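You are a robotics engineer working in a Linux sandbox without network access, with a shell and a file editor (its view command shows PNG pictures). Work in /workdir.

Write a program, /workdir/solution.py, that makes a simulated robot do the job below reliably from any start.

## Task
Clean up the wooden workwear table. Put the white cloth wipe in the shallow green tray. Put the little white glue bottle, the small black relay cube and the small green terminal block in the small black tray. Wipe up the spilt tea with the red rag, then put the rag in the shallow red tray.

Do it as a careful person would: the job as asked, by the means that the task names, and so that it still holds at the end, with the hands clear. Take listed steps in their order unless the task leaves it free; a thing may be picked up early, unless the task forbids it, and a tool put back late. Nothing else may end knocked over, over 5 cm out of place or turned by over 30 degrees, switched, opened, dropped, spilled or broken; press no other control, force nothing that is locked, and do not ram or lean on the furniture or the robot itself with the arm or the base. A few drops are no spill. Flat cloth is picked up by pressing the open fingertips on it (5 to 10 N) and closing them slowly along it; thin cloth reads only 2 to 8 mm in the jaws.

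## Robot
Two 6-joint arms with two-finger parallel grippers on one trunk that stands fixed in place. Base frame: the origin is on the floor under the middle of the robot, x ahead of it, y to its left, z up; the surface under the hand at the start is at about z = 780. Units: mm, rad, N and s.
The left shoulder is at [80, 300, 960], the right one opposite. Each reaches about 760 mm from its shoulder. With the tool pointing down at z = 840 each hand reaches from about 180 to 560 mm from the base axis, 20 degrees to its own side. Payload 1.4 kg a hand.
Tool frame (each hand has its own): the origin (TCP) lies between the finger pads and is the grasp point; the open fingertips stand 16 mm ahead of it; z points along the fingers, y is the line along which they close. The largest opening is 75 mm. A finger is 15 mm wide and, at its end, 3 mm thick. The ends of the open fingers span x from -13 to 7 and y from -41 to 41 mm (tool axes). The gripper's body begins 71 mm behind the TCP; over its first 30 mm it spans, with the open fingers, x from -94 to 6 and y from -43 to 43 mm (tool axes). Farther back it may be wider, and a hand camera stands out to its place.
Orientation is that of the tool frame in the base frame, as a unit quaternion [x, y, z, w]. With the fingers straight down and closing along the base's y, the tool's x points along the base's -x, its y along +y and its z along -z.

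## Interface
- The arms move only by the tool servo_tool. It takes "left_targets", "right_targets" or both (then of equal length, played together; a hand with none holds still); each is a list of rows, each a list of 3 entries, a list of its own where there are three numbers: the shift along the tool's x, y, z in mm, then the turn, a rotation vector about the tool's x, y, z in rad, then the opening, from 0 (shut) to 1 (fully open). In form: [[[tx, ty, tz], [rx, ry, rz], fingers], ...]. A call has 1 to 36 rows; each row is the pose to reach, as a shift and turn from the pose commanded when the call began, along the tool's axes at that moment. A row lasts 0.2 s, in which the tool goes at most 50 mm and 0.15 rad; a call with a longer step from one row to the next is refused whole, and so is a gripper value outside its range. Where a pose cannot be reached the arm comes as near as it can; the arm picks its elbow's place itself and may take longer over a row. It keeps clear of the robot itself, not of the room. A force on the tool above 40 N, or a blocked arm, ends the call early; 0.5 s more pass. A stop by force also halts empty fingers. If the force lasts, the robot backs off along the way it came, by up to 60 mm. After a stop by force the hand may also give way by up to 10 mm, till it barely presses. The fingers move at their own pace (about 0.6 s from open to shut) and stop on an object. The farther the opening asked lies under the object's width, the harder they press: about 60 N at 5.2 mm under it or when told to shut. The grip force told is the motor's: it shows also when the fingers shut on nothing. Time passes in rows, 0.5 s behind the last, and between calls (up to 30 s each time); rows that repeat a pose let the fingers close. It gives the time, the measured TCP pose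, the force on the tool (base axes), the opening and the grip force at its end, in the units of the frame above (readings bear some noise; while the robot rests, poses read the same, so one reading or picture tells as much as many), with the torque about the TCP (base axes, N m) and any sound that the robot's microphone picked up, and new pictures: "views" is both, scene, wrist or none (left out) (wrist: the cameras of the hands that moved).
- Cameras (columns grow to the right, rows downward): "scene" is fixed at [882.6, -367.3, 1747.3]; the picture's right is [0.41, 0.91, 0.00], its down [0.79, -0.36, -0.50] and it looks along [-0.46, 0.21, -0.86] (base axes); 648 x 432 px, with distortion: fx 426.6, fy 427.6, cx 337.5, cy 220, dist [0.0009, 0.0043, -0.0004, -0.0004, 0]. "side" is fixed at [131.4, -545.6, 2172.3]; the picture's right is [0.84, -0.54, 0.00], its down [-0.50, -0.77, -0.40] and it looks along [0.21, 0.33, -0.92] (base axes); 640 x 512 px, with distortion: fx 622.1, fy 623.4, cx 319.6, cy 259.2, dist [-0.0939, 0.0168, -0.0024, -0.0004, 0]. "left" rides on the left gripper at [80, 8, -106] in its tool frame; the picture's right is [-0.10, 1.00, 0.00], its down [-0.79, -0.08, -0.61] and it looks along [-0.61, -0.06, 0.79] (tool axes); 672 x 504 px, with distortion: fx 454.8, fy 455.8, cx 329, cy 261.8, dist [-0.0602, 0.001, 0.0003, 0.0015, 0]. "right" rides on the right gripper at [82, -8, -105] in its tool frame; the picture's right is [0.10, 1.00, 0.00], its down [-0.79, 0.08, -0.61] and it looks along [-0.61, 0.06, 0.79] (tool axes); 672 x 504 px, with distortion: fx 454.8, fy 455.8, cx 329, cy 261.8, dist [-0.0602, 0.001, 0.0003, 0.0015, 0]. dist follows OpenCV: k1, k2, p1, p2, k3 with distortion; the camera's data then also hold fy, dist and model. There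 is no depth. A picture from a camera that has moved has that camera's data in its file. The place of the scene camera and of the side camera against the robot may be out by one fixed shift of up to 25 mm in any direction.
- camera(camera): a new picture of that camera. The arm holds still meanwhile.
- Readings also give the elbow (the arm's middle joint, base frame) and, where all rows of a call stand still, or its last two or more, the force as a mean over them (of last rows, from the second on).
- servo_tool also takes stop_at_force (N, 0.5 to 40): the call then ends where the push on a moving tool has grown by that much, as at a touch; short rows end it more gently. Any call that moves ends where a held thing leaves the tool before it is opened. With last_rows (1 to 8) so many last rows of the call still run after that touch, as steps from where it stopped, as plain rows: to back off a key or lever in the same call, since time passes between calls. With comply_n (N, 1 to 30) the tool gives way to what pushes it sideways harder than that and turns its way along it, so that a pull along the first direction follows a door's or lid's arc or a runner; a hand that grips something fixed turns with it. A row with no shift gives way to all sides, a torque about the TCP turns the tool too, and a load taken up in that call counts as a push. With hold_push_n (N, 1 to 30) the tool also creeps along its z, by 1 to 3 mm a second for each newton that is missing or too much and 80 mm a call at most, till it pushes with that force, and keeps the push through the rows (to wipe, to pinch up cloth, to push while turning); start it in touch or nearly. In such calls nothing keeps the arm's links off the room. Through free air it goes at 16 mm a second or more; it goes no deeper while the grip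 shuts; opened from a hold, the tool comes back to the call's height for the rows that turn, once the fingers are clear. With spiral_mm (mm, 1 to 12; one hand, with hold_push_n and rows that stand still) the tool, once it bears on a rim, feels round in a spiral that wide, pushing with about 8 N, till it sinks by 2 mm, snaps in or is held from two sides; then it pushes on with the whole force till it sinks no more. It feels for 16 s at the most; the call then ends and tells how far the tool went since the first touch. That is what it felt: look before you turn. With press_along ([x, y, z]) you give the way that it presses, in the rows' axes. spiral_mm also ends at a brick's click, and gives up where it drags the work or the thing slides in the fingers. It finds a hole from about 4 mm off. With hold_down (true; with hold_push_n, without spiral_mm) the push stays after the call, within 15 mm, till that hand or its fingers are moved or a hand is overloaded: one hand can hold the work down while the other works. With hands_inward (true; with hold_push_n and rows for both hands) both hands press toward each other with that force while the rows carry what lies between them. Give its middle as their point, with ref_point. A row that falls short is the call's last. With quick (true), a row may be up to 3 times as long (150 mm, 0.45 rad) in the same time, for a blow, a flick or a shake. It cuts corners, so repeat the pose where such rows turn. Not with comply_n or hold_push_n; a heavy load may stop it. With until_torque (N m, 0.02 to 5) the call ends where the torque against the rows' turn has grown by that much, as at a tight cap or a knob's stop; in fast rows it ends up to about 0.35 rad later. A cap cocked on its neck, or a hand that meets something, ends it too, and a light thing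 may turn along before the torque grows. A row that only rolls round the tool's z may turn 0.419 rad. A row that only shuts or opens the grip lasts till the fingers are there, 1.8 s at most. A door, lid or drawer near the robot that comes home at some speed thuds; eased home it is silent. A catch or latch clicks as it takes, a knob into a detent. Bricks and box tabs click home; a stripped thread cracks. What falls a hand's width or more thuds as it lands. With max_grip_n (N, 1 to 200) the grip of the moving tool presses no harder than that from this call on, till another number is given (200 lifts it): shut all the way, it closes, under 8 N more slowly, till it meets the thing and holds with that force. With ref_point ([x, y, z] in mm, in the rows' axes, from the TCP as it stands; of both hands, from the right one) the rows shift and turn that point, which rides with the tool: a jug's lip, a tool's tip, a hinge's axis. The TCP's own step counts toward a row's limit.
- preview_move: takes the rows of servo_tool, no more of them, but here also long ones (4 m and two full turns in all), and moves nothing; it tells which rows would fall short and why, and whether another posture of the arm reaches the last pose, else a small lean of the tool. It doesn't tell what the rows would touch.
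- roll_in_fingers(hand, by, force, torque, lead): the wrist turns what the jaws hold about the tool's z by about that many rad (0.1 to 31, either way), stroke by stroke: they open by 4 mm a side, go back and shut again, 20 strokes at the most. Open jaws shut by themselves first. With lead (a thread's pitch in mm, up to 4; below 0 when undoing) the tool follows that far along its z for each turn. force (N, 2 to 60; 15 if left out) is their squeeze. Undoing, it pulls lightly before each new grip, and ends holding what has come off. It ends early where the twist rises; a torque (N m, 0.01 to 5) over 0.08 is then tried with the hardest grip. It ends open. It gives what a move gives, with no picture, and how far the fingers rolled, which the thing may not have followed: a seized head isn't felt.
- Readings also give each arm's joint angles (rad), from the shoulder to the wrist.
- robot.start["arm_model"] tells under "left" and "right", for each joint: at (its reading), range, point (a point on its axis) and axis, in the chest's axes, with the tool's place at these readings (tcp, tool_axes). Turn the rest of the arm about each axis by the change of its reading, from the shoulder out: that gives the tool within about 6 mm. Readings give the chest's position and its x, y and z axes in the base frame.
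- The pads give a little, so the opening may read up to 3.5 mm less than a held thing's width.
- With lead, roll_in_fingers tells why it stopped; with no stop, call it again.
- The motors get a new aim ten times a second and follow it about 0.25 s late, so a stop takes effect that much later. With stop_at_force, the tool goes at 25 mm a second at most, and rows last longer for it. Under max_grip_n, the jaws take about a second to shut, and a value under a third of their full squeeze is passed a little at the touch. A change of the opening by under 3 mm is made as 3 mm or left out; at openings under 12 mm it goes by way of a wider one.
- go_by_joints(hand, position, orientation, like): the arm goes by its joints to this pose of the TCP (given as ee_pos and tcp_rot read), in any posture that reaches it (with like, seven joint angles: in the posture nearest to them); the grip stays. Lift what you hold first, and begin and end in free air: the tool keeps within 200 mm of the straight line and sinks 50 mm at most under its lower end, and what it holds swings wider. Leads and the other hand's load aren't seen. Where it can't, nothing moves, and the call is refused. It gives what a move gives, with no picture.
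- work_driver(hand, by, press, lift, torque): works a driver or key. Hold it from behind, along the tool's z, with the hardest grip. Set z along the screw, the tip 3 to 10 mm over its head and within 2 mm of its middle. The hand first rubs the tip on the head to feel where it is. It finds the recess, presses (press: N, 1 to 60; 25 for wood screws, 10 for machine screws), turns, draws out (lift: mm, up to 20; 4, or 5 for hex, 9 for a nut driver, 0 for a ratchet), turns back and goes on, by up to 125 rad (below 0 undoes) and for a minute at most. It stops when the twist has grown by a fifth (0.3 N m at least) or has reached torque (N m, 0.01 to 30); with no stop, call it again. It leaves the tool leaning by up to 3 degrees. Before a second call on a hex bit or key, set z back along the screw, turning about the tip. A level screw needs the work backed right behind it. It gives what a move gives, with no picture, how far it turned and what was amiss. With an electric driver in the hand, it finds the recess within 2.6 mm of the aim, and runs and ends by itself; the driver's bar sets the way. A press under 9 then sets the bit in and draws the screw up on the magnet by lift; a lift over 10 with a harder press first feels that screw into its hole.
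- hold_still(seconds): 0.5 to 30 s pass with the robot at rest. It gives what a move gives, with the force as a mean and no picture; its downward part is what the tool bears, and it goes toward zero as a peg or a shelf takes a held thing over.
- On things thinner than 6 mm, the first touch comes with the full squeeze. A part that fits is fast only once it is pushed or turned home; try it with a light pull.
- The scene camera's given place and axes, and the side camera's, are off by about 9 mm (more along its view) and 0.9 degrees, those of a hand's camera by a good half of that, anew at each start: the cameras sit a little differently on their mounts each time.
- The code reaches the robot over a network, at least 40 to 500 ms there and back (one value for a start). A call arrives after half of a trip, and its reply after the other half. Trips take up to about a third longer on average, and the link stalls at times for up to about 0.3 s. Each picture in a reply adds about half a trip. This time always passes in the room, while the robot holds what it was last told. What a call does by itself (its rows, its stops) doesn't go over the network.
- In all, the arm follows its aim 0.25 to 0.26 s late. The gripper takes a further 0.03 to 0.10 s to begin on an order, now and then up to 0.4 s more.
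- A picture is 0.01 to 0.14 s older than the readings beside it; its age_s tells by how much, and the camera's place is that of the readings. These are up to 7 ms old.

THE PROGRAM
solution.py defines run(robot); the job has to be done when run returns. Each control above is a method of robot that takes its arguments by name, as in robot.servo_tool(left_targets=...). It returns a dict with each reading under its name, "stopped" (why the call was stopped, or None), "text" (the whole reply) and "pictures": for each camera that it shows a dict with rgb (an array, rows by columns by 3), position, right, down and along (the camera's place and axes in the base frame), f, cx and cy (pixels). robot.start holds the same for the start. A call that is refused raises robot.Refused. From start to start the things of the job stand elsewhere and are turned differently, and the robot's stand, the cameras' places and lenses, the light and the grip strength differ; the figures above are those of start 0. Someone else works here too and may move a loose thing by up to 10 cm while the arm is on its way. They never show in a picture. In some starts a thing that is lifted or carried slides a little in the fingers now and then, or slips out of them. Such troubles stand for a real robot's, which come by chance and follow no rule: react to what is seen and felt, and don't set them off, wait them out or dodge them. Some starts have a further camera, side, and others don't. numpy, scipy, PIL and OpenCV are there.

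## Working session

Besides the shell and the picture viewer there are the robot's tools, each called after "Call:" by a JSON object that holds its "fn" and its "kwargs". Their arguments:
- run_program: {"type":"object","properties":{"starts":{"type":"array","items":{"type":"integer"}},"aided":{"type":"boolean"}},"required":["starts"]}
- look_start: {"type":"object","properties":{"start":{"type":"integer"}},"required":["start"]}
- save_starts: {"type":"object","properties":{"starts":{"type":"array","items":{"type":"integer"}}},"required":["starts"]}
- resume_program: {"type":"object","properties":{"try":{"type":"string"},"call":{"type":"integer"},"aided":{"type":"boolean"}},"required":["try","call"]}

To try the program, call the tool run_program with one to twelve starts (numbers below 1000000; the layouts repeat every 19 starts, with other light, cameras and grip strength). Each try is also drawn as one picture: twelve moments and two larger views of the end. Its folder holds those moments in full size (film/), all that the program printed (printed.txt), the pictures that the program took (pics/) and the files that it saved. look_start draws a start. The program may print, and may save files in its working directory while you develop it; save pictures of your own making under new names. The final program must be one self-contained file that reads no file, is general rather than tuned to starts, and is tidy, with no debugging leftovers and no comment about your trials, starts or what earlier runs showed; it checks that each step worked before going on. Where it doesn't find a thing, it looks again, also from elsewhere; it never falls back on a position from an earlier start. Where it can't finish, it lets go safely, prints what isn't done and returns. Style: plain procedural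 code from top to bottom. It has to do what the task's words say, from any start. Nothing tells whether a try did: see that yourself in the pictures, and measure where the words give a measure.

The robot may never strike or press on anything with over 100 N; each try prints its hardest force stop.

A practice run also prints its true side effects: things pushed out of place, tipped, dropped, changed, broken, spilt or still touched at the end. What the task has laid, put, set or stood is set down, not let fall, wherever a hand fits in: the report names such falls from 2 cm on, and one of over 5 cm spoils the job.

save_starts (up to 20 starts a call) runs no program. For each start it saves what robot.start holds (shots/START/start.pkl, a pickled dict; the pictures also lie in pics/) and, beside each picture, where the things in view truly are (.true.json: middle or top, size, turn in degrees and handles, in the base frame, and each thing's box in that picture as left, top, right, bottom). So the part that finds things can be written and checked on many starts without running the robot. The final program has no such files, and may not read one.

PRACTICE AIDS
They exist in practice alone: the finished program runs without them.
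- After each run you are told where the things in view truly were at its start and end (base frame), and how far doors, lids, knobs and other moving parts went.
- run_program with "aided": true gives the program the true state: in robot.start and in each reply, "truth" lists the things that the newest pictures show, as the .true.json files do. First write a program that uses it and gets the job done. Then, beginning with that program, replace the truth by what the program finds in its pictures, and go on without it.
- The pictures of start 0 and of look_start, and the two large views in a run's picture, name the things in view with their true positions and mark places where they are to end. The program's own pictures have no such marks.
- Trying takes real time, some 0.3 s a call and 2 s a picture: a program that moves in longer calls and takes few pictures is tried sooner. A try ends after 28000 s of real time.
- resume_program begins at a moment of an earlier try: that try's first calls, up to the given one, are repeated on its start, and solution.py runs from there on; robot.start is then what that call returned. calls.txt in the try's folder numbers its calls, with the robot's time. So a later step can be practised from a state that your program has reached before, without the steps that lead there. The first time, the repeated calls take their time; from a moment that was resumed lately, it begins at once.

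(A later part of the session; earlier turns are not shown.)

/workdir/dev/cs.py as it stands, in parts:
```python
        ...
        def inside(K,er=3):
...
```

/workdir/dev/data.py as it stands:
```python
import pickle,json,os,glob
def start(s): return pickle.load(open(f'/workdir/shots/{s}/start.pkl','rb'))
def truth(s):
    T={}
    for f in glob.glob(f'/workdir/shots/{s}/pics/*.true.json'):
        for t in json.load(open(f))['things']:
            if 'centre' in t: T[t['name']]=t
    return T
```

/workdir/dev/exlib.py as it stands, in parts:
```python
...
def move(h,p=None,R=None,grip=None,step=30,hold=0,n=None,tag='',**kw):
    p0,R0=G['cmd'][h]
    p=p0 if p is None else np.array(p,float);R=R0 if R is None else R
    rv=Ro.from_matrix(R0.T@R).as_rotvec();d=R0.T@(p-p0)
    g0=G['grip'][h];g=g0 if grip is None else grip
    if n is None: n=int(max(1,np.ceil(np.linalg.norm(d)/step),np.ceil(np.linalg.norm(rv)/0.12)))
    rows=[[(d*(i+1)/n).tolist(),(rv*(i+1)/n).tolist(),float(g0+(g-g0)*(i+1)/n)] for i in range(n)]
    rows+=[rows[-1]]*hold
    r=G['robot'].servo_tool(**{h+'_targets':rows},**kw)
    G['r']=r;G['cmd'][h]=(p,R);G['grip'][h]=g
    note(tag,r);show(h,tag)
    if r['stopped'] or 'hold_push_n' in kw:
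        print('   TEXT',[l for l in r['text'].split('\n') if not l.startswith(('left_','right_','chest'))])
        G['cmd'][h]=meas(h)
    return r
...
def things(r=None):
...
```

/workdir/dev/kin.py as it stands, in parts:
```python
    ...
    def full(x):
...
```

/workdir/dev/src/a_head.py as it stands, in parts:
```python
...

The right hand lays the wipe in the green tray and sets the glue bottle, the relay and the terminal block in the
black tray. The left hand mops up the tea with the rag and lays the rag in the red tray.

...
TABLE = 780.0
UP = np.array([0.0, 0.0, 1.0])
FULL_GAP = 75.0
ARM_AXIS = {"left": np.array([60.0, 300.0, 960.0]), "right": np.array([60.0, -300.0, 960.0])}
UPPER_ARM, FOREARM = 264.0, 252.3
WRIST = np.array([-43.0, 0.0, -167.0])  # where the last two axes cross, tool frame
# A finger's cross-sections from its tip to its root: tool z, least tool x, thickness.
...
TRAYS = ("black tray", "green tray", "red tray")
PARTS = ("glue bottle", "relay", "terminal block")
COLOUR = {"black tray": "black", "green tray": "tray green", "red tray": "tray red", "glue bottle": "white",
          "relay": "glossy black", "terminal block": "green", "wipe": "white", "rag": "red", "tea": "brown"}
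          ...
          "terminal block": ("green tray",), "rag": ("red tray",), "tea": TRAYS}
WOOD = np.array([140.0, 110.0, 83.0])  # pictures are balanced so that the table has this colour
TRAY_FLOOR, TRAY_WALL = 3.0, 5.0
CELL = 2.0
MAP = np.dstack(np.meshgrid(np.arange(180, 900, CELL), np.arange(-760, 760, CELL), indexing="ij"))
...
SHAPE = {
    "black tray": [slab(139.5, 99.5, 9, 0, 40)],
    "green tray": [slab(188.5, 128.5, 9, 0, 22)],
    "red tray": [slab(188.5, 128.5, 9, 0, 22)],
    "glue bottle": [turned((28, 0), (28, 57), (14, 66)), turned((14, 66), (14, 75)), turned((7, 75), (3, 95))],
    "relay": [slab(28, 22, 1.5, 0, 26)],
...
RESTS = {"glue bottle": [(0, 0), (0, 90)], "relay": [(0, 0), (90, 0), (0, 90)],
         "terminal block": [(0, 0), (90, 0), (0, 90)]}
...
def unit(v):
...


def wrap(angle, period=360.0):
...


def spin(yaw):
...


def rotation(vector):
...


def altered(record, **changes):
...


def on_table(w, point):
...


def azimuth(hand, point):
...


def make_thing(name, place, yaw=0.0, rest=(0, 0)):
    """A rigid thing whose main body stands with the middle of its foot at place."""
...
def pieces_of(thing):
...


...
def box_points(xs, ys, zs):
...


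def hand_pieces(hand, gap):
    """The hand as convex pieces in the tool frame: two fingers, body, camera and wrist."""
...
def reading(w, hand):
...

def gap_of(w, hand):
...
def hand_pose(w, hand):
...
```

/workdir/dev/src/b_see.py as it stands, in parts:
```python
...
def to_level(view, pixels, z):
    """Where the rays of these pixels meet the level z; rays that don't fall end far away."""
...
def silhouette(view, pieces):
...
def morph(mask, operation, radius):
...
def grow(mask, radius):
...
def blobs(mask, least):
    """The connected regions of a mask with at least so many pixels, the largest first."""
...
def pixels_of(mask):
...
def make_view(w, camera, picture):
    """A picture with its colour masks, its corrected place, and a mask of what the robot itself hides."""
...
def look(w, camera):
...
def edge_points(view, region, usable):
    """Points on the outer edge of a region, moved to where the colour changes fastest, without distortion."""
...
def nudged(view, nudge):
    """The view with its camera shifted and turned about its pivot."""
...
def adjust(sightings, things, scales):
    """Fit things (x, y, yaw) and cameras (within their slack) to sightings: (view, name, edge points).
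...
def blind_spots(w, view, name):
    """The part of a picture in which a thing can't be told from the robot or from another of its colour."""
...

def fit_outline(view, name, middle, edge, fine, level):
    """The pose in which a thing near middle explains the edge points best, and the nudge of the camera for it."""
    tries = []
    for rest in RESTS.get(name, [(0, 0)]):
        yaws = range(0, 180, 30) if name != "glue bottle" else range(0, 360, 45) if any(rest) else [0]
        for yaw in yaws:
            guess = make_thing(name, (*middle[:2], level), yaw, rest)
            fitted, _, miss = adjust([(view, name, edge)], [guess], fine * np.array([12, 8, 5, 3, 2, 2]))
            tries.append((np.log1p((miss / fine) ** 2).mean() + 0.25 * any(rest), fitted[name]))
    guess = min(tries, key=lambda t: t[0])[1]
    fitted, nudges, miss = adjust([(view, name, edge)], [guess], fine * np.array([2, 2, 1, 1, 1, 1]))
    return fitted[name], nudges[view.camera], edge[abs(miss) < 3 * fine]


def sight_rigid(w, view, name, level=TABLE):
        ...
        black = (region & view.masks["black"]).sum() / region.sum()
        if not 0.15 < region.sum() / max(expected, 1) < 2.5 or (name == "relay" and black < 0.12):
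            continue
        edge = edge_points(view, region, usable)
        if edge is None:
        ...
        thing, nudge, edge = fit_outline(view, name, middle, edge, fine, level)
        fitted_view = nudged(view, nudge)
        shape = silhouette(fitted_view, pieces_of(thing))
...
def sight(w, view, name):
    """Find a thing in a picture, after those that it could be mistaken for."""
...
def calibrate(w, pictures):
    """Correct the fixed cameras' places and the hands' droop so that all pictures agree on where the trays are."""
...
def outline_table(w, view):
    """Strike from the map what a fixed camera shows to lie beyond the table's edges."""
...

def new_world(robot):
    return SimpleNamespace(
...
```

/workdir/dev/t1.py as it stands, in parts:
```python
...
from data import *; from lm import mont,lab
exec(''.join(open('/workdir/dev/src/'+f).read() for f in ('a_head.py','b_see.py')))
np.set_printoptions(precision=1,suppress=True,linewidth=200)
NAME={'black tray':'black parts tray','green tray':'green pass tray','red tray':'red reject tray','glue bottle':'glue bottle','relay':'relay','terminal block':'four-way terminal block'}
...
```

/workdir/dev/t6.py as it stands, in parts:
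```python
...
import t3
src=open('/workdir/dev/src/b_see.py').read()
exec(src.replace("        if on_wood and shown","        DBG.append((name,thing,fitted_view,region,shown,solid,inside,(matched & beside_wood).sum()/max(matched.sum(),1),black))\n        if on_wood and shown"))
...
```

View /workdir/dev/m.png

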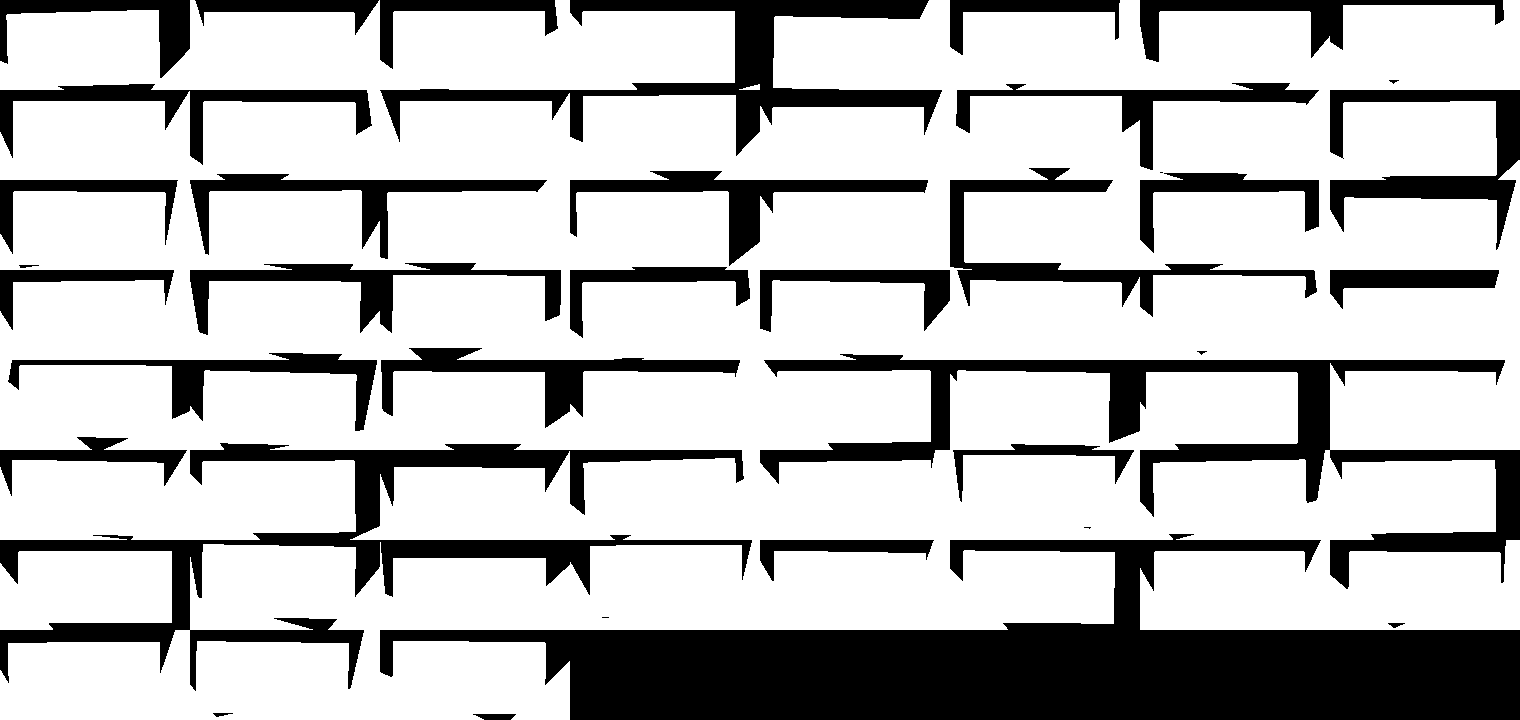

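```bash
cd /workdir/dev && python3 - <<'E'
s=open('src/b_see.py').read()
a=s.index('def fit_outline(');b=s.index('        fitted_view = nudged(view, nudge)')
s=s[:a]+'''def fit_outline(view, name, middle, known, edge, fine):
    """The pose in which a thing near middle explains the edge points best, the camera's nudge, and those points."""
    guesses = [(known, -0.15)] if known else []
    for rest in RESTS.get(name, [(0, 0)]):
        yaws = range(0, 180, 30) if name != "glue bottle" else range(0, 360, 45) if any(rest) else [0]
        guesses += [(make_thing(name, middle, yaw, rest), 0.25 * any(rest)) for yaw in yaws]
    tries = []
    for guess, doubt in guesses:
        fitted, _, miss = adjust([(view, name, edge)], [guess], fine * np.array([12, 8, 5, 3, 2, 2]))
        tries.append((np.log1p((miss / fine) ** 2).mean() + doubt, fitted[name]))
    guess = min(tries, key=lambda t: t[0])[1]
    fitted, nudges, miss = adjust([(view, name, edge)], [guess], fine * np.array([2, 2, 1, 1, 1, 1]))
    return fitted[name], nudges[view.camera], edge[abs(miss) < 3 * fine]


def sight_rigid(w, view, name, level=TABLE):
    """Find a tray or a part in a picture by its colour and outline; None if it doesn't show well enough."""
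    blind = blind_spots(w, view, name)
    mask = morph(morph(view.masks[COLOUR[name]] & ~blind, cv2.MORPH_OPEN, 1), cv2.MORPH_CLOSE, 1)
    beside_wood = grow(morph(view.masks["wood"], cv2.MORPH_OPEN, 1), 3)
    usable = ~grow(blind, 2) & (beside_wood if name in TRAYS else True)
    sightings = []
    for region in blobs(mask, 25):
        known = w.things.get(name)
        if known and (region & silhouette(view, pieces_of(known))).sum() > 0.4 * region.sum():
            middle = known.place
        else:
            known, height = None, SHAPE[name][0][:, 2].max()
            middle = np.r_[to_level(view, [pixels_of(region).mean(axis=0)], level + height / 2)[0, :2], level]
        if not on_table(w, middle):
            continue
        expected = silhouette(view, pieces_of(make_thing(name, middle))).sum()
        black = (region & view.masks["black"]).sum() / region.sum()
        if not 0.15 < region.sum() / max(expected, 1) < 2.5 or (name == "relay" and black < 0.12):
            continue
        edge = edge_points(view, region, usable)
        if edge is None:
            continue
        fine = max(0.7, 0.6 * view.lens[0, 0] / np.linalg.norm(middle - view.place))
        thing, nudge, edge = fit_outline(view, name, middle, known, edge, fine)
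'''+s[b:]
s=s[:s.index('def new_world')]
open('src/b_see.py','w').write(s)
E
cat > src/c_move.py <<'E'
# ---------------------------------------------------------------- reach and clearance

def attitude(heading, pitch=0.0, side=0.0):
    """Tool axes with the fingers down and the camera behind; pitch swings the fingertips toward the heading."""
    angles = np.stack(np.broadcast_arrays(heading, -np.asarray(pitch), side), axis=-1)
    return Rotation.from_euler("ZYX", angles, degrees=True).as_matrix() * (-1, 1, -1)


def combinations(*values):
    return np.array(list(itertools.product(*values)), float).T


def spare_reach(w, hand, points, axes):
    """By how much poses stay within the arm's limits: mm of stretch or degrees of a joint, whichever is least."""
    axes = droop(w, hand, points.reshape(-1, 3).mean(axis=0)).T @ axes
    wrist = points + axes @ WRIST - ARM_AXIS[hand]
    outward = unit(wrist * (1, 1, 0))
    lean = np.arctan2((axes[..., 2] * outward).sum(axis=-1), -axes[..., 2, 2])
    ahead = np.linalg.norm(wrist[..., :2], axis=-1) - SHOULDER - WRIST_LINK * np.sin(lean)
    above = wrist[..., 2] + WRIST_LINK * np.cos(lean)
    stretch = np.hypot(ahead, above)
    forearm = np.arctan2(above, ahead) - np.arccos(
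        np.clip((stretch ** 2 + FOREARM ** 2 - UPPER_ARM ** 2) / (2 * stretch * FOREARM), -1, 1))
    across = outward * np.cos(lean)[..., None] + UP * np.sin(lean)[..., None]
    roll = np.arccos(np.clip(-(axes[..., 0] * across).sum(axis=-1), -1, 1))
    return np.min([502 - stretch, stretch - 125, 8 - np.degrees(forearm - lean), 113 - np.degrees(roll)], axis=0)


def lean_to_reach(w, hand, points, axes):
    """The same poses, each leaned outward by as little as brings it within reach."""
    leans = np.arange(0.0, 50.0)
    hinges = np.cross(unit((points - ARM_AXIS[hand]) * (1, 1, 0)), UP)
    turns = rotation((hinges[:, None] * leans[:, None]).reshape(-1, 3)).reshape(len(points), -1, 3, 3)
    leaned = turns @ axes[:, None]
    spare = spare_reach(w, hand, points[:, None], leaned)
    return leaned[np.arange(len(points)), (np.minimum(spare, 0) - 0.1 * leans).argmax(axis=1)]


def obstacles(w, skip=()):
    """What a hand must keep clear of, as upright boxes: (middle, yaw, half sizes, top)."""
    boxes = [(np.array([60.0, 0.0]), 0.0, np.array([120.0, 450.0]), 878.0)]  # the shelf that bears the arms
    boxes += [(axis[:2], 0.0, np.array([55.0, 55.0]), 1050.0) for axis in ARM_AXIS.values()]
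    for name, thing in w.things.items():
        if name in skip or name not in SHAPE:
            continue
        spans = [(piece.min(axis=0), piece.max(axis=0)) for piece in thing.pieces]
        if name == "black tray":
            low, high = spans[0]
            wall = TRAY_WALL * np.eye(3)
            spans = [(low, np.where(wall[k], low + wall[k], high)) for k in (0, 1)]
            spans += [(np.where(wall[k], high - wall[k], low), high) for k in (0, 1)]
        for low, high in spans:
            middle = thing.place + spin(thing.yaw) @ (low + high) / 2
            boxes.append((middle[:2], thing.yaw, (high - low)[:2] / 2, thing.place[2] + high[2]))
    return boxes


def clearance(w, hand, points, axes, gap, skip=(), load=None):
    """For each pose, the least distance of the hand and its load from obstacles, and of its body from the table."""
    pieces = hand_pieces(hand, gap)
    shell = np.vstack(pieces[2:] + pieces[:2] + ([load.points] if load else []))
    x, y, z = np.einsum("nij,kj->ink", axes, shell).astype(np.float32) + points.T[..., None].astype(np.float32)
    least = z[:, :sum(map(len, pieces[2:]))].min(axis=1) - TABLE
    for middle, yaw, half, top in obstacles(w, skip):
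        c, s = map(float, spin(yaw)[:2, 0])
        dx, dy = x - float(middle[0]), y - float(middle[1])
        out = np.array([abs(c * dx + s * dy) - float(half[0]), abs(c * dy - s * dx) - float(half[1]), z - float(top)])
        distance = np.sqrt((np.maximum(out, 0) ** 2).sum(axis=0)) + np.minimum(out.max(axis=0), 0)
        least = np.minimum(least, distance.min(axis=1))
    return least


def merit(w, hand, points, axes, gap, enough, skip=(), load=None):
    """How good poses are: clearance up to enough, less a charge for being near or past the limits of reach."""
    spare = spare_reach(w, hand, points, axes)
    score = np.where(spare < 0, 3 * spare - 30, 0.25 * np.minimum(spare, 12) - 3)
    near = spare > min(0, spare.max() - 5)
    score[~near] -= 100
    for part in np.array_split(np.flatnonzero(near), near.sum() // 500 + 1):
        score[part] += np.minimum(clearance(w, hand, points[part], axes[part], gap, skip, load), enough)
    return score


# ---------------------------------------------------------------- moving

def leg(w, hand, start, goal):
    """Closely spaced poses within reach from one pose to another, swinging round the arm's axis."""
    ends = []
    for point, axes in (start, goal):
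        heading = azimuth(hand, point)
        angles = Rotation.from_matrix(spin(-heading) @ axes * (-1, 1, -1)).as_euler("ZYX", degrees=True)
        ends.append(np.r_[heading, np.linalg.norm((point - ARM_AXIS[hand])[:2]), point[2], angles])
    count = 2 + int(max(np.linalg.norm(goal[0] - start[0]) / 4, abs(ends[1] - ends[0])[[0, 3, 4, 5]].sum() / 1.5))
    heading, radius, z, roll, pitch, side = np.linspace(*ends, count).T
    points = np.c_[ARM_AXIS[hand][:2] + radius[:, None] * np.c_[np.cos(np.radians(heading)),
                                                                np.sin(np.radians(heading))], z]
    return points, lean_to_reach(w, hand, points, attitude(heading + roll, -pitch, side))


def send(w, hand, rows, **options):
    """One call of the servo. Raises RuntimeError if the load is lost or the hand is stopped unasked."""
    w.reply = w.robot.servo_tool(**{hand + "_targets": rows}, **options)
    load = w.load[hand]
    if load and gap_of(w, hand) < load.least_gap:
        w.load[hand] = None
        raise RuntimeError("it slipped out of the fingers")
    if w.reply["stopped"] and "stop_at_force" not in options:
        raise RuntimeError(f"the hand was stopped ({w.reply['stopped']})")


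def follow(w, hand, points, axes, step=30.0, **options):
    """Take the hand through closely spaced poses. Rows count from where it is read to be, which takes up its sag."""
    picks = [0]
    for k in range(1, len(points) - 1):
        turn = Rotation.from_matrix(axes[picks[-1]].T @ axes[k + 1]).magnitude()
        if turn > 0.1 or np.linalg.norm(points[k + 1] - points[picks[-1]]) > step:
            picks.append(k)
    picks = picks[1:] + [len(points) - 1]
    for chunk in np.array_split(picks, len(picks) // 28 + 1):
        here, turned_now = reading(w, hand)
        rows = [np.r_[(points[k] - here) @ turned_now,
                      Rotation.from_matrix(turned_now.T @ droop(w, hand, points[k]).T @ axes[k]).as_rotvec()]
                for k in chunk]
        first = int(max(np.linalg.norm(rows[0][:3]) / 45, np.linalg.norm(rows[0][3:]) / 0.14)) + 1
        rows = [rows[0] * k / first for k in range(1, first)] + rows
        send(w, hand, [[row[:3].tolist(), row[3:].tolist(), w.opening[hand]] for row in rows], **options)
        if w.reply["stopped"]:
            return


def go(w, hand, point, axes=None, **options):
    """Go directly to a pose nearby."""
    start = hand_pose(w, hand)
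    goal = np.array(point, float), start[1] if axes is None else axes
    follow(w, hand, *leg(w, hand, start, goal), **options)


def settle(w, hand, point, axes, within, **options):
    """Go to a pose and make up for what the joints' friction leaves; tells whether the hand got there."""
    for _ in range(4):
        if np.linalg.norm(reading(w, hand)[0] - point) < within:
            return True
        go(w, hand, point, axes, **options)
    return np.linalg.norm(reading(w, hand)[0] - point) < within


def rise(w, hand, z, **options):
    point, axes = hand_pose(w, hand)
    for _ in range(3):
        if reading(w, hand)[0][2] < z - 10:
            go(w, hand, (*point[:2], z), axes, **options)


def travel(w, hand, point, axes):
    """Go to a pose anywhere: up as far as is needed to pass over everything, across, and down."""
    start, goal = hand_pose(w, hand), (np.array(point, float), axes)
    load, routes = w.load[hand], []
    for z in np.arange(min(start[0][2], goal[0][2]), 1041.0, 15.0).tolist() or [1040.0]:
        over = [(np.r_[p[:2], max(p[2], z)], a) for p, a in (start, goal)]
        points, turns = leg(w, hand, *over)
        rigid = load if load and load.name in SHAPE else None
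        room = clearance(w, hand, points, turns, max(gap_of(w, hand), FULL_GAP * w.opening[hand]),
                         [load.name] if load else [], rigid).min()
        routes.append((min(room, 28) - 0.02 * z, over))
        if room > 28:
            break
    corners = [start, *max(routes, key=lambda route: route[0])[1], goal]
    legs = [leg(w, hand, a, b) for a, b in zip(corners, corners[1:])]
    follow(w, hand, *(np.concatenate(part) for part in zip(*legs)))


def set_fingers(w, hand, gap, rows=1, **options):
    """Open or shut the fingers where the hand stands, evenly over so many rows."""
    openings = np.linspace(gap_of(w, hand), gap, rows + 1)[1:].clip(0, FULL_GAP) / FULL_GAP
    w.opening[hand] = float(openings[-1])
    if gap > 0:
        w.load[hand] = None
    send(w, hand, [[[0, 0, 0], [0, 0, 0], float(o)] for o in (*openings, openings[-1])], **options)


def touch_down(w, hand, point, axes, force):
    """Lower the hand till it meets something at about the height of point; tells how far above that it came to rest."""
    stalls = 0
    for _ in range(8):
        before = reading(w, hand)[0][2]
        go(w, hand, (*point[:2], min(before - 6, point[2] - 3)), axes, step=5, stop_at_force=force)
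        z = reading(w, hand)[0][2]
        stalls = stalls + 1 if before - z < 1.5 else 0
        if (abs(z - point[2]) < 6 and (w.reply["stopped"] or stalls)) or stalls == 2 or z < point[2] - 14:
            break
    return z - point[2]


def park(w, hand):
    """Bring an empty hand up and to its own side, where it hides nothing."""
    heading = 35.0 * np.sign(ARM_AXIS[hand][1])
    point = ARM_AXIS[hand] + spin(heading) @ (240.0, 0.0, 45.0)
    if np.linalg.norm(reading(w, hand)[0] - point) > 30:
        travel(w, hand, point, attitude(heading))


# ---------------------------------------------------------------- looking for things

def note(w, thing):
    """Enter a thing's pose; what lies in the black tray goes where the tray goes."""
    old = w.things.get(thing.name)
    if old and thing.name == "black tray":
        turn = wrap(thing.yaw - old.yaw, 180)
        for part in [w.things[name] for name in PARTS if name in w.things and w.things[name].place[2] > TABLE]:
            part.place, part.yaw = thing.place + spin(turn) @ (part.place - old.place), part.yaw + turn
    w.things[thing.name] = thing


def survey(w, names, cameras=("scene",), pictures=None):
    """Look with fixed cameras; a thing's entry changes only if it is new or has moved. Gives the names seen."""
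    seen = set()
    for camera in [c for c in cameras if c in w.correction]:
        if seen >= set(names):
            break
        view = make_view(w, camera, pictures[camera]) if pictures else look(w, camera)
        for name in [n for n in names if n not in seen]:
            found = sight(w, view, name)
            if not found or found.score < (0.33 if name in SHAPE else 0.6):
                continue
            seen.add(name)
            last = w.last_seen.get((camera, name), w.things.get(name))
            if not last or np.linalg.norm(found.thing.place - last.place) > 12:
                note(w, found.thing)
            w.last_seen[camera, name] = found.thing
    return seen


def look_at(w, hand, spot, distance, bearing=(26.0, 0.0)):
    """Take a picture with a hand's camera that shows a spot from this far and so many degrees off the fingers' line."""
    roll, pitch = combinations(range(-90, 91, 15), range(0, 50, 5))
    axes = attitude(azimuth(hand, spot) + roll, pitch)
    ray = unit(np.r_[-np.tan(np.radians(bearing[0])), np.tan(np.radians(bearing[1])), 1])
    points = spot - axes @ (HAND_CAMERA + distance * ray)
    load = w.load[hand]
    score = merit(w, hand, points, axes, FULL_GAP, 35, [load.name] if load else [], load)
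    best = np.argmax(score - 0.05 * abs(roll) - 0.1 * abs(pitch - (load.pitch if load else 0)))
    if not load:
        w.opening[hand] = 1.0
    travel(w, hand, points[best], axes[best])
    return look(w, hand)


def places_to_look(w, hand, name):
    """Where a thing was last seen; then where each fixed camera sees it, with the hand away; then the whole table."""
    if name in w.things:
        yield w.things[name].place
    park(w, hand)
    for camera in w.correction:
        found = sight(w, look(w, camera), name)
        if found:
            yield found.thing.place
    side = np.sign(ARM_AXIS[hand][1])
    for x, y in ((340, 480), (500, 480), (660, 450), (660, 200), (500, 200), (340, 200), (420, -30), (600, -30)):
        yield np.array([x, side * y, TABLE])


def locate(w, hand, name):
    """Find a thing and measure it with an empty hand's camera; None if it is nowhere to be seen."""
    distance = {"rag": 400, "wipe": 350, "glue bottle": 330}.get(name, 340 if name in TRAYS else 290)
    for spot in places_to_look(w, hand, name):
        for _ in range(3):
            found = sight(w, look_at(w, hand, spot, distance), name)
            if not found:
                break
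            if np.linalg.norm(found.thing.place - spot) < 45 and found.score > (0.3 if name in TRAYS else 0.5):
                note(w, altered(found.thing, close=True))
                return w.things[name]
            spot = found.thing.place
    return None


E
cat > src/d_job.py <<'E'
# ---------------------------------------------------------------- the small parts

def hold_of(thing, point, heading, pitch):
    """How a part sits in the tool frame once the pads have shut on it and squared it up."""
    quarter = 90 * round((thing.yaw - heading) / 90)
    ahead = (thing.place - point) @ spin(heading)[:, 0]
    body = make_thing(thing.name, (ahead, 0, thing.place[2] - point[2]), quarter, thing.rest)
    axes, corners = attitude(0, pitch), np.vstack(pieces_of(body))
    width = np.ptp(corners[:, 1])
    shell = box_points(*[np.linspace(lo, hi, 3) for lo, hi in zip(corners.min(axis=0), corners.max(axis=0))])
    if thing.name == "glue bottle":
        shell = corners[::3]
    return SimpleNamespace(name=thing.name, rest=thing.rest, quarter=quarter, pitch=pitch, width=width,
                           least_gap=width / 3, points=shell @ axes, foot=body.place @ axes, up=UP @ axes,
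                           taken_from=thing)


def plan_setting(w, load):
    """The best pose for setting a held part down in the black tray: (merit, point, axes)."""
    tray = w.things["black tray"]
    upright = load.name == "glue bottle" and not any(load.rest)
    roll, pitch, side = combinations(range(-75, 76, 15), range(0, 56, 5), (0,) if upright else (-15, 0, 15))
    axes = attitude(azimuth("right", tray.place) + roll, pitch, side)
    tilt = np.degrees(np.arccos(np.clip((axes @ load.up)[:, 2], -1, 1)))
    axes, tilt, pitch = (a[tilt < (3 if upright else 19)] for a in (axes, tilt, pitch))
    shell = np.vstack(hand_pieces("right", load.width)[:2] + [load.points])
    offsets = np.c_[-(axes @ load.foot)[:, :2], TRAY_FLOOR - (axes[:, 2] @ shell.T).min(axis=1)]
    slots = box_points(np.linspace(-42, 42, 11), np.linspace(-22, 22, 5), (0,)) @ spin(tray.yaw).T
    points = (tray.place + slots[:, None] + offsets).reshape(-1, 3)
    axes = np.tile(axes, (len(slots), 1, 1))
    score = merit(w, "right", points, axes, load.width + 14, 12, [load.name], load)
    score += np.minimum(spare_reach(w, "right", points + 55 * UP, axes) + 12, 0)
    score -= np.tile(0.12 * tilt + 0.04 * pitch, len(slots))
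    if load.name != PARTS[-1]:  # leave the middle and the near side free for what is still to come
        ahead, aside, _ = (slots @ spin(azimuth("right", tray.place))).T
        score += np.repeat((0.16 if upright else 0.04) * ahead + 0.12 * abs(aside), len(offsets))
    best = score.argmax()
    return score[best], points[best], axes[best]


def plan_grasp(w, thing):
    """The pose for taking a part that serves best both here and at the tray."""
    upright = thing.name == "glue bottle" and not any(thing.rest)
    if upright:
        heading, pitch, side = combinations(azimuth("right", thing.place) + np.arange(-105, 106, 15),
                                            range(0, 56, 5), (0,))
        cost, sides = 0.03 * abs(heading - azimuth("right", thing.place)), np.zeros(len(heading))
    else:
        quarter, skew, pitch, side = combinations(range(4), (-12, 0, 12), range(0, 41, 10), (-14, -7, 0, 7, 14))
        heading, sides = thing.yaw + 90 * quarter + skew, quarter % 2
        width = np.where(sides, *thing.size[:2])
        cost = 0.25 * abs(skew) + 0.35 * abs(side) + np.where(width > 52, 500, 0.3 * (width - width.min()))
        cost += 10 * sides * (thing.name == "relay")  # its blades stand out of one end
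    axes = attitude(heading, pitch, side)
    if upright:
        points = thing.place + 50 * UP - axes @ (-5, 0, 0)
    else:
        points = thing.place - axes @ (-2, 0, 7)
        points[:, 2] = thing.place[2] + 2 - (axes[:, 2] @ np.vstack(hand_pieces("right", 60)[:2]).T).min(axis=1)
    score = np.minimum(*[merit(w, "right", points - back * axes[..., 2], axes, FULL_GAP, 18, [thing.name])
                         for back in (0, 45)]) - cost
    options = []
    for kind in set(zip(pitch, sides)):
        best = np.argmax(np.where((pitch == kind[0]) & (sides == kind[1]), score, -np.inf))
        if score[best] > score.max() - 20:
            setting = plan_setting(w, hold_of(thing, points[best], heading[best], pitch[best]))
            options.append((0.7 * score[best] + setting[0], best))
    best = max(options)[1]
    if spare_reach(w, "right", points[best], axes[best]) < -8:
        raise RuntimeError("it lies out of reach")
    return SimpleNamespace(point=points[best], axes=axes[best], heading=heading[best], pitch=pitch[best])


def check_place(w, thing, grasp):
    """Look at a part from the hand again and shift the grasp with it; raises if it is no longer there."""
    found = sight(w, look(w, "right"), thing.name)
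    if found:
        note(w, found.thing)
    round_ = thing.name == "glue bottle" and not any(thing.rest)
    if (not found or np.linalg.norm(found.thing.place - thing.place) > 22 or any(found.thing.rest) != any(thing.rest)
            or (not round_ and abs(wrap(found.thing.yaw - thing.yaw, 180)) > 15)):
        raise RuntimeError("it is not where it was seen")
    grasp.point = grasp.point + found.thing.place - thing.place
    return found.thing


def take_part(w, thing):
    """Pick up a part with the right hand, looking again on the way down."""
    grasp = plan_grasp(w, thing)
    back = -grasp.axes[:, 2]
    w.opening["right"] = 1.0
    travel(w, "right", grasp.point + 60 * back, grasp.axes)
    settle(w, "right", grasp.point + 60 * back, grasp.axes, 6)
    thing = check_place(w, thing, grasp)
    settle(w, "right", grasp.point + 15 * back, grasp.axes, 4, step=10, stop_at_force=12)
    thing = check_place(w, thing, grasp)
    settle(w, "right", grasp.point, grasp.axes, 2.5, step=5, stop_at_force=10)
    if np.linalg.norm(reading(w, "right")[0] - grasp.point) > 9:
        raise RuntimeError("the fingers don't get down to it")
    load = hold_of(thing, reading(w, "right")[0], grasp.heading, grasp.pitch)
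    set_fingers(w, "right", load.width + 6, rows=4)
    set_fingers(w, "right", 0, max_grip_n=GRIP[thing.name])
    if abs(gap_of(w, "right") - load.width) > 7:
        set_fingers(w, "right", FULL_GAP, rows=3)
        raise RuntimeError("the fingers didn't shut on it as they should")
    w.load["right"] = load
    rise(w, "right", grasp.point[2] + 45, step=12)


def set_part(w):
    """Carry the held part to the black tray and set it down inside."""
    load = w.load["right"]
    survey(w, ["black tray"], ("scene", "side"))
    tray = w.things["black tray"]
    found = sight(w, look_at(w, "right", tray.place + 20 * UP, 290, (20, 16)), "black tray")
    if found:
        note(w, found.thing)
    _, point, axes = plan_setting(w, load)
    travel(w, "right", point + 62 * UP, axes)
    settle(w, "right", point + 55 * UP, axes, 4)
    tray = w.things["black tray"]
    sight(w, look(w, "right"), "black tray")
    survey(w, ["black tray"], ("scene", "side"))
    if w.things["black tray"] is not tray:
        raise RuntimeError("the black tray has moved")
    settle(w, "right", point + 14 * UP, axes, 4, step=8, stop_at_force=10)
    if touch_down(w, "right", point, axes, 4) > 15:
        raise RuntimeError("it meets something above the tray's floor")
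    here, axes = hand_pose(w, "right")
    heading = np.degrees(np.arctan2(-axes[0, 1], axes[1, 1]))
    set_fingers(w, "right", gap_of(w, "right") + 14, rows=4)
    note(w, make_thing(load.name, (*(here + axes @ load.foot)[:2], TABLE + TRAY_FLOOR), heading + load.quarter, load.rest))
    rise(w, "right", here[2] + 70, step=10)


def in_black_tray(w, name):
    look_at(w, "right", w.things["black tray"].place + 10 * UP, 280)
    look(w, "scene")
    return True


def recover(w, hand):
    """After a trouble, take the hand up clear of things; fingers that hold nothing open a little first."""
    if not w.load[hand] and gap_of(w, hand) < 35:
        set_fingers(w, hand, gap_of(w, hand) + 15)
    if reading(w, hand)[0][2] < 900:
        rise(w, hand, min(reading(w, hand)[0][2] + 70, 910), step=15)


def put_part(w, name):
    """Bring a part into the black tray; tells whether it is seen to lie there."""
    for _ in range(7):
        try:
            if not w.load["right"]:
                survey(w, [n for n in TRAYS + PARTS if n not in w.done], ("scene",))
                thing = locate(w, "right", name)
                if not thing:
                    return False
                take_part(w, thing)
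            set_part(w)
            if in_black_tray(w, name):
                return True
        except RuntimeError as trouble:
            print(f"{name}: {trouble}; trying again")
            recover(w, "right")
    return False


# ---------------------------------------------------------------- cloth and tea

def plan_pinch(w, hand, cloth):
    """A pose for pinching a cloth near its middle; the fingers close along a folded one, to catch both layers."""
    folded = cloth.size[0] > 1.5 * cloth.size[1]
    skew, flip, pitch, along, across = combinations(range(-20, 21, 10) if folded else range(-90, 90, 15), (-90, 90),
                                                    range(-10, 41, 10), (-20, -10, 0, 10, 20), (-10, 0, 10))
    heading = cloth.yaw + flip + skew
    axes = attitude(heading, pitch)
    points = cloth.place + np.c_[along, across, np.full(len(along), 2.0)] @ spin(cloth.yaw).T - axes @ (0, 0, 15)
    score = merit(w, hand, points, axes, PINCH_GAP, 28, [cloth.name])
    score -= 0.3 * abs(pitch) + 0.25 * np.hypot(along, across) + 0.2 * abs(skew) * folded
    best = np.argmax(score - 0.02 * abs(wrap(heading - azimuth(hand, cloth.place))))
    return points[best], axes[best]


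def press(w, hand, force):
    """The servo's options for keeping a push straight down."""
    return {"hold_push_n": force, "press_along": (-UP @ hand_pose(w, hand)[1]).tolist()}


def take_cloth(w, hand, cloth):
    """Press the open fingertips on a cloth, close them slowly along it and lift it till it hangs."""
    point, axes = plan_pinch(w, hand, cloth)
    w.opening[hand] = PINCH_GAP / FULL_GAP
    travel(w, hand, point + 90 * UP, axes)
    settle(w, hand, point + 90 * UP, axes, 8)
    settle(w, hand, point + 18 * UP, axes, 6, step=12, stop_at_force=14)
    look(w, hand)
    if touch_down(w, hand, point, axes, 5) > 20:
        raise RuntimeError("the fingers don't get down to it")
    set_fingers(w, hand, PINCH_GAP, rows=3, **press(w, hand, 7))
    set_fingers(w, hand, 0, rows=12, max_grip_n=200, **press(w, hand, 7))
    set_fingers(w, hand, 0)
    w.load[hand] = SimpleNamespace(name=cloth.name, least_gap=0.5, taken_from=cloth)
    rise(w, hand, TABLE + 70, step=10)
    rise(w, hand, HANGING, step=20)


def lay_cloth(w, hand, tray_name):
    """Lower the hanging cloth into the middle of a tray and let go of it."""
    load = w.load[hand]
    survey(w, [tray_name], ("scene", "side"))
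    tray = w.things[tray_name]
    heading = tray.yaw + (90 if load.name == "wipe" else 0)
    heading = azimuth(hand, tray.place) + wrap(heading - azimuth(hand, tray.place), 180)
    axes = attitude(heading)
    travel(w, hand, (*tray.place[:2], HANGING), axes)
    look(w, hand)
    survey(w, [tray_name], ("scene", "side"))
    if w.things[tray_name] is not tray:
        raise RuntimeError(f"the {tray_name} has moved")
    go(w, hand, tray.place + 90 * UP, axes, step=14)
    settle(w, hand, tray.place + 40 * UP, axes, 6, step=10, stop_at_force=10)
    set_fingers(w, hand, 32, rows=3)
    rise(w, hand, TABLE + 150, step=15)
    look_at(w, hand, tray.place + 10 * UP, 340)
    look(w, "scene")


def put_wipe(w):
    for _ in range(5):
        try:
            if not w.load["right"]:
                locate(w, "right", "glue bottle")
                cloth = locate(w, "right", "wipe")
                if not cloth:
                    return False
                take_cloth(w, "right", cloth)
            lay_cloth(w, "right", "green tray")
            return True
        except RuntimeError as trouble:
            print(f"wipe: {trouble}; trying again")
            recover(w, "right")
    return False


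def mop(w, wet):
    """Draw the rag to and fro over the wet points, in lanes that run round the left arm's axis."""
    middle = np.r_[wet.mean(axis=0), TABLE]
    frame = spin(azimuth("left", middle))
    local = (wet - middle[:2]) @ frame[:2, :2]
    low, high = local.min(axis=0) - (8, 50), local.max(axis=0) + (8, 50)
    axes = lean_to_reach(w, "left", (middle + frame @ (high[0] + 20, 0, 17))[None], attitude([azimuth("left", middle)]))[0]
    path = []
    for k, lane in enumerate(np.linspace(low[0], high[0], int((high[0] - low[0]) / 20) + 2)):
        stroke = box_points((lane,), np.linspace(low[1], high[1], 30)[::(-1) ** k], (0,)) @ frame.T
        stroke += middle - axes @ (0, 0, 15) + 4 * UP
        path.append(stroke[clearance(w, "left", stroke, np.tile(axes, (len(stroke), 1, 1)), 5) > 15])
    path = np.vstack(path)
    travel(w, "left", (*path[0, :2], HANGING - 40), axes)
    settle(w, "left", path[0] + 25 * UP, axes, 8, step=16)
    touch_down(w, "left", path[0], axes, 4)
    corners = [np.linspace(a, b, int(np.linalg.norm(b - a) / 4) + 1, endpoint=False) for a, b in zip(path, path[1:])]
    for part in np.array_split(np.vstack(corners), 3):
        part[:, 2] = reading(w, "left")[0][2]
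        follow(w, "left", part, np.tile(axes, (len(part), 1, 1)), step=20, **press(w, "left", 3))
    rise(w, "left", TABLE + 70, step=15)
    rise(w, "left", HANGING - 40, step=20)


def do_tea(w):
    tea = locate(w, "left", "tea")
    for _ in range(5):
        try:
            if not w.load["left"]:
                survey(w, TRAYS + ("rag",))
                cloth = locate(w, "left", "rag")
                take_cloth(w, "left", cloth)
            mop(w, MAP[tea.patch])
            travel(w, "left", (*w.load["left"].taken_from.place[:2], HANGING), attitude(0))
            look(w, "scene")
            look_at(w, "right", tea.place, 330)
            park(w, "right")
            lay_cloth(w, "left", "red tray")
            return True
        except RuntimeError as trouble:
            print(f"rag: {trouble}; trying again")
            recover(w, "left")
    return False


# ---------------------------------------------------------------- the job

def new_world(robot):
    start = robot.start
    return SimpleNamespace(
        robot=robot, reply=start, things={}, last_seen={}, done=[], cast={}, table=np.ones(MAP.shape[:2], bool),
        droop={hand: np.zeros(3) for hand in ARM_AXIS}, mount={hand: [] for hand in ARM_AXIS},
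        load={hand: None for hand in ARM_AXIS}, opening={hand: 1.0 for hand in ARM_AXIS},
        correction={camera: (np.zeros(3), np.eye(3)) for camera in start["pictures"] if camera not in ARM_AXIS})


def run(robot):
    w = new_world(robot)
    pictures = {c: p for c, p in robot.start["pictures"].items()}
    calibrate(w, pictures)
    outline_table(w, make_view(w, "scene", pictures["scene"]))
    survey(w, list(COLOUR), ("scene", "side"), pictures)
    park(w, "left")
    if put_wipe(w):
        w.done.append("wipe")
    for name in PARTS:
        if put_part(w, name):
            w.done.append(name)
    park(w, "right")
    do_tea(w)
    park(w, "left")
E
python3 - <<'E'
s=open('src/a_head.py').read()
s=s.replace('''UPPER_ARM, FOREARM = 264.0, 252.3
''','''SHOULDER, UPPER_ARM, FOREARM, WRIST_LINK = 20.0, 264.0, 252.3, 73.8
HAND_CAMERA = np.array([80.0, 0.0, -105.0])  # tool frame
''')
s=s.replace('''CELL = 2.0''','''GRIP = {"glue bottle": 20, "relay": 30, "terminal block": 30}  # N
PINCH_GAP = 60.0
HANGING = TABLE + 225  # with the hand at this height a cloth hangs clear of the trays
CELL = 2.0''')
open('src/a_head.py','w').write(s)
s=open('t1.py').read()
s=s.replace("for f in ('a_head.py','b_see.py')","for f in ('a_head.py','b_see.py','c_move.py','d_job.py')")
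open('t1.py','w').write(s)
E
cat > t7.py <<'E'
from t1 import *
NAME.update(wipe='white wipe',rag='shop rag')
def eul(hand,p,a): return Rotation.from_matrix(spin(-azimuth(hand,p))@a*(-1,1,-1)).as_euler('ZYX',degrees=True)*(1,-1,1)
def one(s):
    d=start(s);T=truth(s);w=new_world(SimpleNamespace(start=d));o=f'{s:2d} '
    for n in SHAPE: t=T[NAME[n]];w.things[n]=make_thing(n,(*t['centre'][:2],780),t['yaw'])
    t0=time.time();o+='r%.0f '%np.linalg.norm((w.things['black tray'].place-ARM_AXIS['right'])[:2])
    c=SimpleNamespace(name='wipe',place=np.r_[T['white wipe']['centre'][:2],780],yaw=0,size=np.array([200,100,5]))
    p,a=plan_pinch(w,'right',c);o+=f"wipe {(p-c.place)[:2].round()} {eul('right',p,a).round()} c{clearance(w,'right',p[None],a[None],60)[0]:.0f}"
    for n in PARTS:
        th=w.things[n];g=plan_grasp(w,th);L=hold_of(th,g.point,g.heading,g.pitch);sc,p,a=plan_setting(w,L);tr=w.things['black tray']
        o+=f"\n      {n[:5]} G{eul('right',g.point,g.axes).round()} w{L.width:.0f} c{clearance(w,'right',g.point[None],g.axes[None],75,[n])[0]:.0f} s{spare_reach(w,'right',g.point,g.axes):.0f} | P{eul('right',p,a).round()} tilt{np.degrees(np.arccos(min(1,(a@L.up)[2]))):.0f} c{clearance(w,'right',p[None],a[None],L.width+14,[n],L)[0]:.0f} s{spare_reach(w,'right',p,a):.0f} slot{((p+a@L.foot-tr.place)@spin(azimuth('right',tr.place)))[:2].round()}"
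        note(w,make_thing(n,(*(p+a@L.foot)[:2],783),np.degrees(np.arctan2(-a[0,1],a[1,1]))+L.quarter,L.rest))
    return o+' t%.1f'%(time.time()-t0)
import multiprocessing as mp
for o in mp.Pool(2).imap(one,range(19)): print(o)
E
python3 t7.py
```

```text
 0 r582 wipe [0. 0.] [95. -0.  0.] c51
      glue  G[-46.  35.   0.] w28 c28 s62 | P[-13.  35.  -0.] tilt0 c13 s23 slot[ 12. -25.]
      relay G[52. 30.  0.] w22 c52 s51 | P[-63.  25.  15.] tilt14 c7 s14 slot[10. 26.]
      termi G[18. 40.  0.] w22 c27 s17 | P[ 0. 40. -0.] tilt0 c-1 s76 slot[-11.  -1.] t1.8
 1 r605 wipe [0. 0.] [87. -0.  0.] c50
      glue  G[-30.  40.   0.] w28 c25 s64 | P[-2. 40. -0.] tilt0 c12 s15 slot[21. 17.]
      relay G[-6. 40. -0.] w22 c27 s95 | P[ 63.  30. -15.] tilt16 c8 s14 slot[ -6. -35.]
      termi G[-64.  40.   7.] w22 c27 s21 | P[-15.  40. -15.] tilt11 c1 s25 slot[-14.  -2.] t1.7
 2 r660 wipe [0. 0.] [87. -0.  0.] c50
      glue  G[-0. 55. -0.] w28 c19 s52 | P[ 1. 55.  0.] tilt0 c11 s14 slot[ 21. -17.]
      relay G[-67.  40.   0.] w22 c27 s28 | P[-33.  45.  15.] tilt12 c3 s7 slot[ 8. 32.]
      termi G[26. 40. -0.] w22 c27 s71 | P[15. 50. -0.] tilt10 c0 s35 slot[-14.   2.] t0.6
 3 r564 wipe [0. 3.] [ 87. -10.   0.] c34
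      glue  G[-0. 35. -0.] w28 c38 s87 | P[-1. 35.  0.] tilt0 c12 s25 slot[31. 12.]
      relay G[-77.  30.   0.] w22 c52 s27 | P[ 32.  25. -15.] tilt14 c11 s59 slot[-20. -19.]
      termi G[24. 30.  0.] w22 c52 s53 | P[44. 30.  0.] tilt0 c-1 s31 slot[-16.  18.] t2.5
 4 r610 wipe [0. 0.] [87. -0.  0.] c52
      glue  G[ 0. 45. -0.] w28 c44 s99 | P[-13.  45.  -0.] tilt0 c12 s18 slot[ 29. -18.]
      relay G[ 90.  40. -14.] w22 c17 s23 | P[-47.  30.  15.] tilt16 c12 s27 slot[-16.  23.]
      termi G[-33.  30.   0.] w22 c52 s30 | P[ 59.  30. -15.] tilt13 c-0 s30 slot[-21.  13.] t1.5
 5 r563 wipe [0. 0.] [87. -0.  0.] c52
      glue  G[-0. 35. -0.] w28 c63 s77 | P[-29.  35.  -0.] tilt0 c17 s14 slot[ 29. -17.]
      relay G[-3. 10.  0.] w22 c30 s61 | P[-32.  20.   0.] tilt10 c12 s14 slot[-22.  13.]
      termi G[72. 40. -7.] w22 c29 s8 | P[58. 40. -0.] tilt0 c-0 s32 slot[-16.  22.] t2.4
 6 r665 wipe [0. 0.] [79. -0.  0.] c51
      glue  G[-61.  55.  -0.] w28 c19 s32 | P[13. 55.  0.] tilt0 c13 s15 slot[12. 25.]
      relay G[76. 40.  0.] w22 c27 s28 | P[-12.  50.   0.] tilt10 c3 s8 slot[ 10. -34.]
      termi G[85. 40.  0.] w22 c27 s18 | P[ 1. 45.  0.] tilt5 c-1 s14 slot[-11.  -8.] t0.6
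 7 r572 wipe [0. 0.] [86. -0.  0.] c51
      glue  G[-91.  30.   0.] w28 c5 s7 | P[-1. 30.  0.] tilt0 c16 s13 slot[15.  8.]
      relay G[-14.  30.   0.] w22 c52 s84 | P[ 32.  20. -15.] tilt17 c11 s37 slot[-24. -26.]
      termi G[78. 20.  0.] w22 c74 s32 | P[-1. 20. -0.] tilt0 c-1 s15 slot[-25.  11.] t2.7
 8 r556 wipe [0. 0.] [87. -0.  0.] c52
      glue  G[-15.  30.  -0.] w28 c19 s78 | P[-13.  30.   0.] tilt0 c12 s14 slot[ 26. -21.]
      relay G[-30.  30.  -0.] w22 c52 s66 | P[-48.  20.  15.] tilt17 c11 s53 slot[-19.  30.]
      termi G[ 92.  20. -14.] w22 c61 s7 | P[ 61.  30. -15.] tilt17 c3 s58 slot[-7. -9.] t2.9
 9 r598 wipe [0. 0.] [87. -0.  0.] c46
      glue  G[-0. 40.  0.] w28 c34 s94 | P[ 2. 40. -0.] tilt0 c13 s26 slot[ 17. -22.]
      relay G[52. 40.  7.] w22 c24 s45 | P[-63.  30.  15.] tilt16 c7 s13 slot[ 2. 35.]
      termi G[-47.  20.  -0.] w22 c74 s19 | P[-1. 30.  0.] tilt10 c1 s22 slot[-13.   5.] t1.9
10 r605 wipe [0. 0.] [79. -0.  0.] c52
      glue  G[-61.  45.  -0.] w28 c44 s38 | P[16. 45.  0.] tilt0 c13 s25 slot[ 24. -14.]
      relay G[-62.  40.  -0.] w22 c27 s43 | P[-63.  30.  15.] tilt16 c10 s14 slot[-6. 27.]
      termi G[-4. 30. -0.] w48 c52 s33 | P[ 31.  25. -15.] tilt14 c3 s16 slot[-18. -13.] t1.7
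11 r612 wipe [0. 0.] [86. -0.  0.] c52
      glue  G[-76.  45.   0.] w28 c13 s12 | P[-14.  45.   0.] tilt0 c16 s13 slot[ 31. -12.]
      relay G[-15.  20.   0.] w22 c28 s73 | P[-32.  25.  15.] tilt15 c10 s14 slot[-20.  19.]
      termi G[-59.  40.   0.] w22 c27 s51 | P[17. 40.  0.] tilt0 c-1 s37 slot[ -8. -21.] t1.6
12 r632 wipe [0. 0.] [87. -0.  0.] c50
      glue  G[-15.  55.  -0.] w28 c19 s54 | P[30. 55.  0.] tilt0 c12 s15 slot[25. -4.]
      relay G[42. 40.  0.] w22 c21 s71 | P[-16.  30.  15.] tilt16 c10 s4 slot[-23.  15.]
      termi G[ 1. 40. -0.] w22 c27 s80 | P[32. 40.  0.] tilt0 c-1 s14 slot[-20. -19.] t0.9
13 r589 wipe [0. 0.] [77. -0.  0.] c33
      glue  G[-61.  40.  -0.] w28 c32 s39 | P[-1. 40. -0.] tilt0 c14 s19 slot[33.  8.]
      relay G[ 2. 30.  0.] w22 c52 s83 | P[16. 25. -0.] tilt5 c12 s15 slot[-24.  -6.]
      termi G[ 7. -0.  0.] w22 c60 s21 | P[-76.   5.  15.] tilt16 c-0 s12 slot[-27.   4.] t2.2
14 r584 wipe [0. 0.] [87. -0.  0.] c47
      glue  G[-0. 35.  0.] w28 c43 s77 | P[-13.  35.   0.] tilt0 c13 s19 slot[ 15. -23.]
      relay G[-44.  30.   0.] w22 c52 s68 | P[-79.  25.  15.] tilt14 c9 s4 slot[ 6. 35.]
      termi G[-83.  20.   0.] w22 c43 s21 | P[-1. 35. -0.] tilt15 c2 s57 slot[-12.   7.] t2.1
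15 r653 wipe [0. 0.] [87. -0.  0.] c52
      glue  G[-45.  55.  -0.] w28 c19 s59 | P[14. 55.  0.] tilt0 c16 s13 slot[24.  7.]
      relay G[-57.  40.  -0.] w22 c27 s53 | P[16. 40. -0.] tilt0 c10 s5 slot[-16.  -4.]
      termi G[ 8. 40.  0.] w22 c27 s84 | P[14. 40.  0.] tilt0 c-2 s36 slot[-46.  10.] t0.9
16 r589 wipe [0. 0.] [87. -0.  0.] c33
      glue  G[-30.  45.  -0.] w28 c44 s82 | P[43. 45.  0.] tilt0 c13 s14 slot[17. 29.]
      relay G[-55.  20.   0.] w22 c74 s19 | P[ 64.  20. -15.] tilt14 c10 s14 slot[ -8. -34.]
      termi G[83. 20.  0.] w22 c74 s28 | P[-46.  20.  15.] tilt14 c1 s15 slot[-9.  6.] t2.0
17 r657 wipe [0. 0.] [79. -0.  0.] c39
      glue  G[-61.  55.  -0.] w28 c19 s32 | P[ 2. 55. -0.] tilt0 c14 s22 slot[ 16. -22.]
      relay G[ 8. 40.  0.] w22 c27 s90 | P[ 42.  50. -15.] tilt15 c2 s14 slot[14. 38.]
      termi G[-6. 40. -0.] w22 c27 s98 | P[-1. 50. -0.] tilt10 c1 s43 slot[-13.   6.] t0.8
18 r546 wipe [0. 0.] [-85.  -0.   0.] c64
      glue  G[ 0. 30. -0.] w28 c50 s75 | P[-28.  30.   0.] tilt0 c17 s16 slot[ 26. -21.]
      relay G[77. 30.  0.] w22 c38 s32 | P[-48.  20.  15.] tilt17 c11 s55 slot[-19.  30.]
      termi G[-78.  20.   7.] w22 c69 s35 | P[ 61.  15. -15.] tilt15 c2 s45 slot[-7. -9.] t3.7
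```

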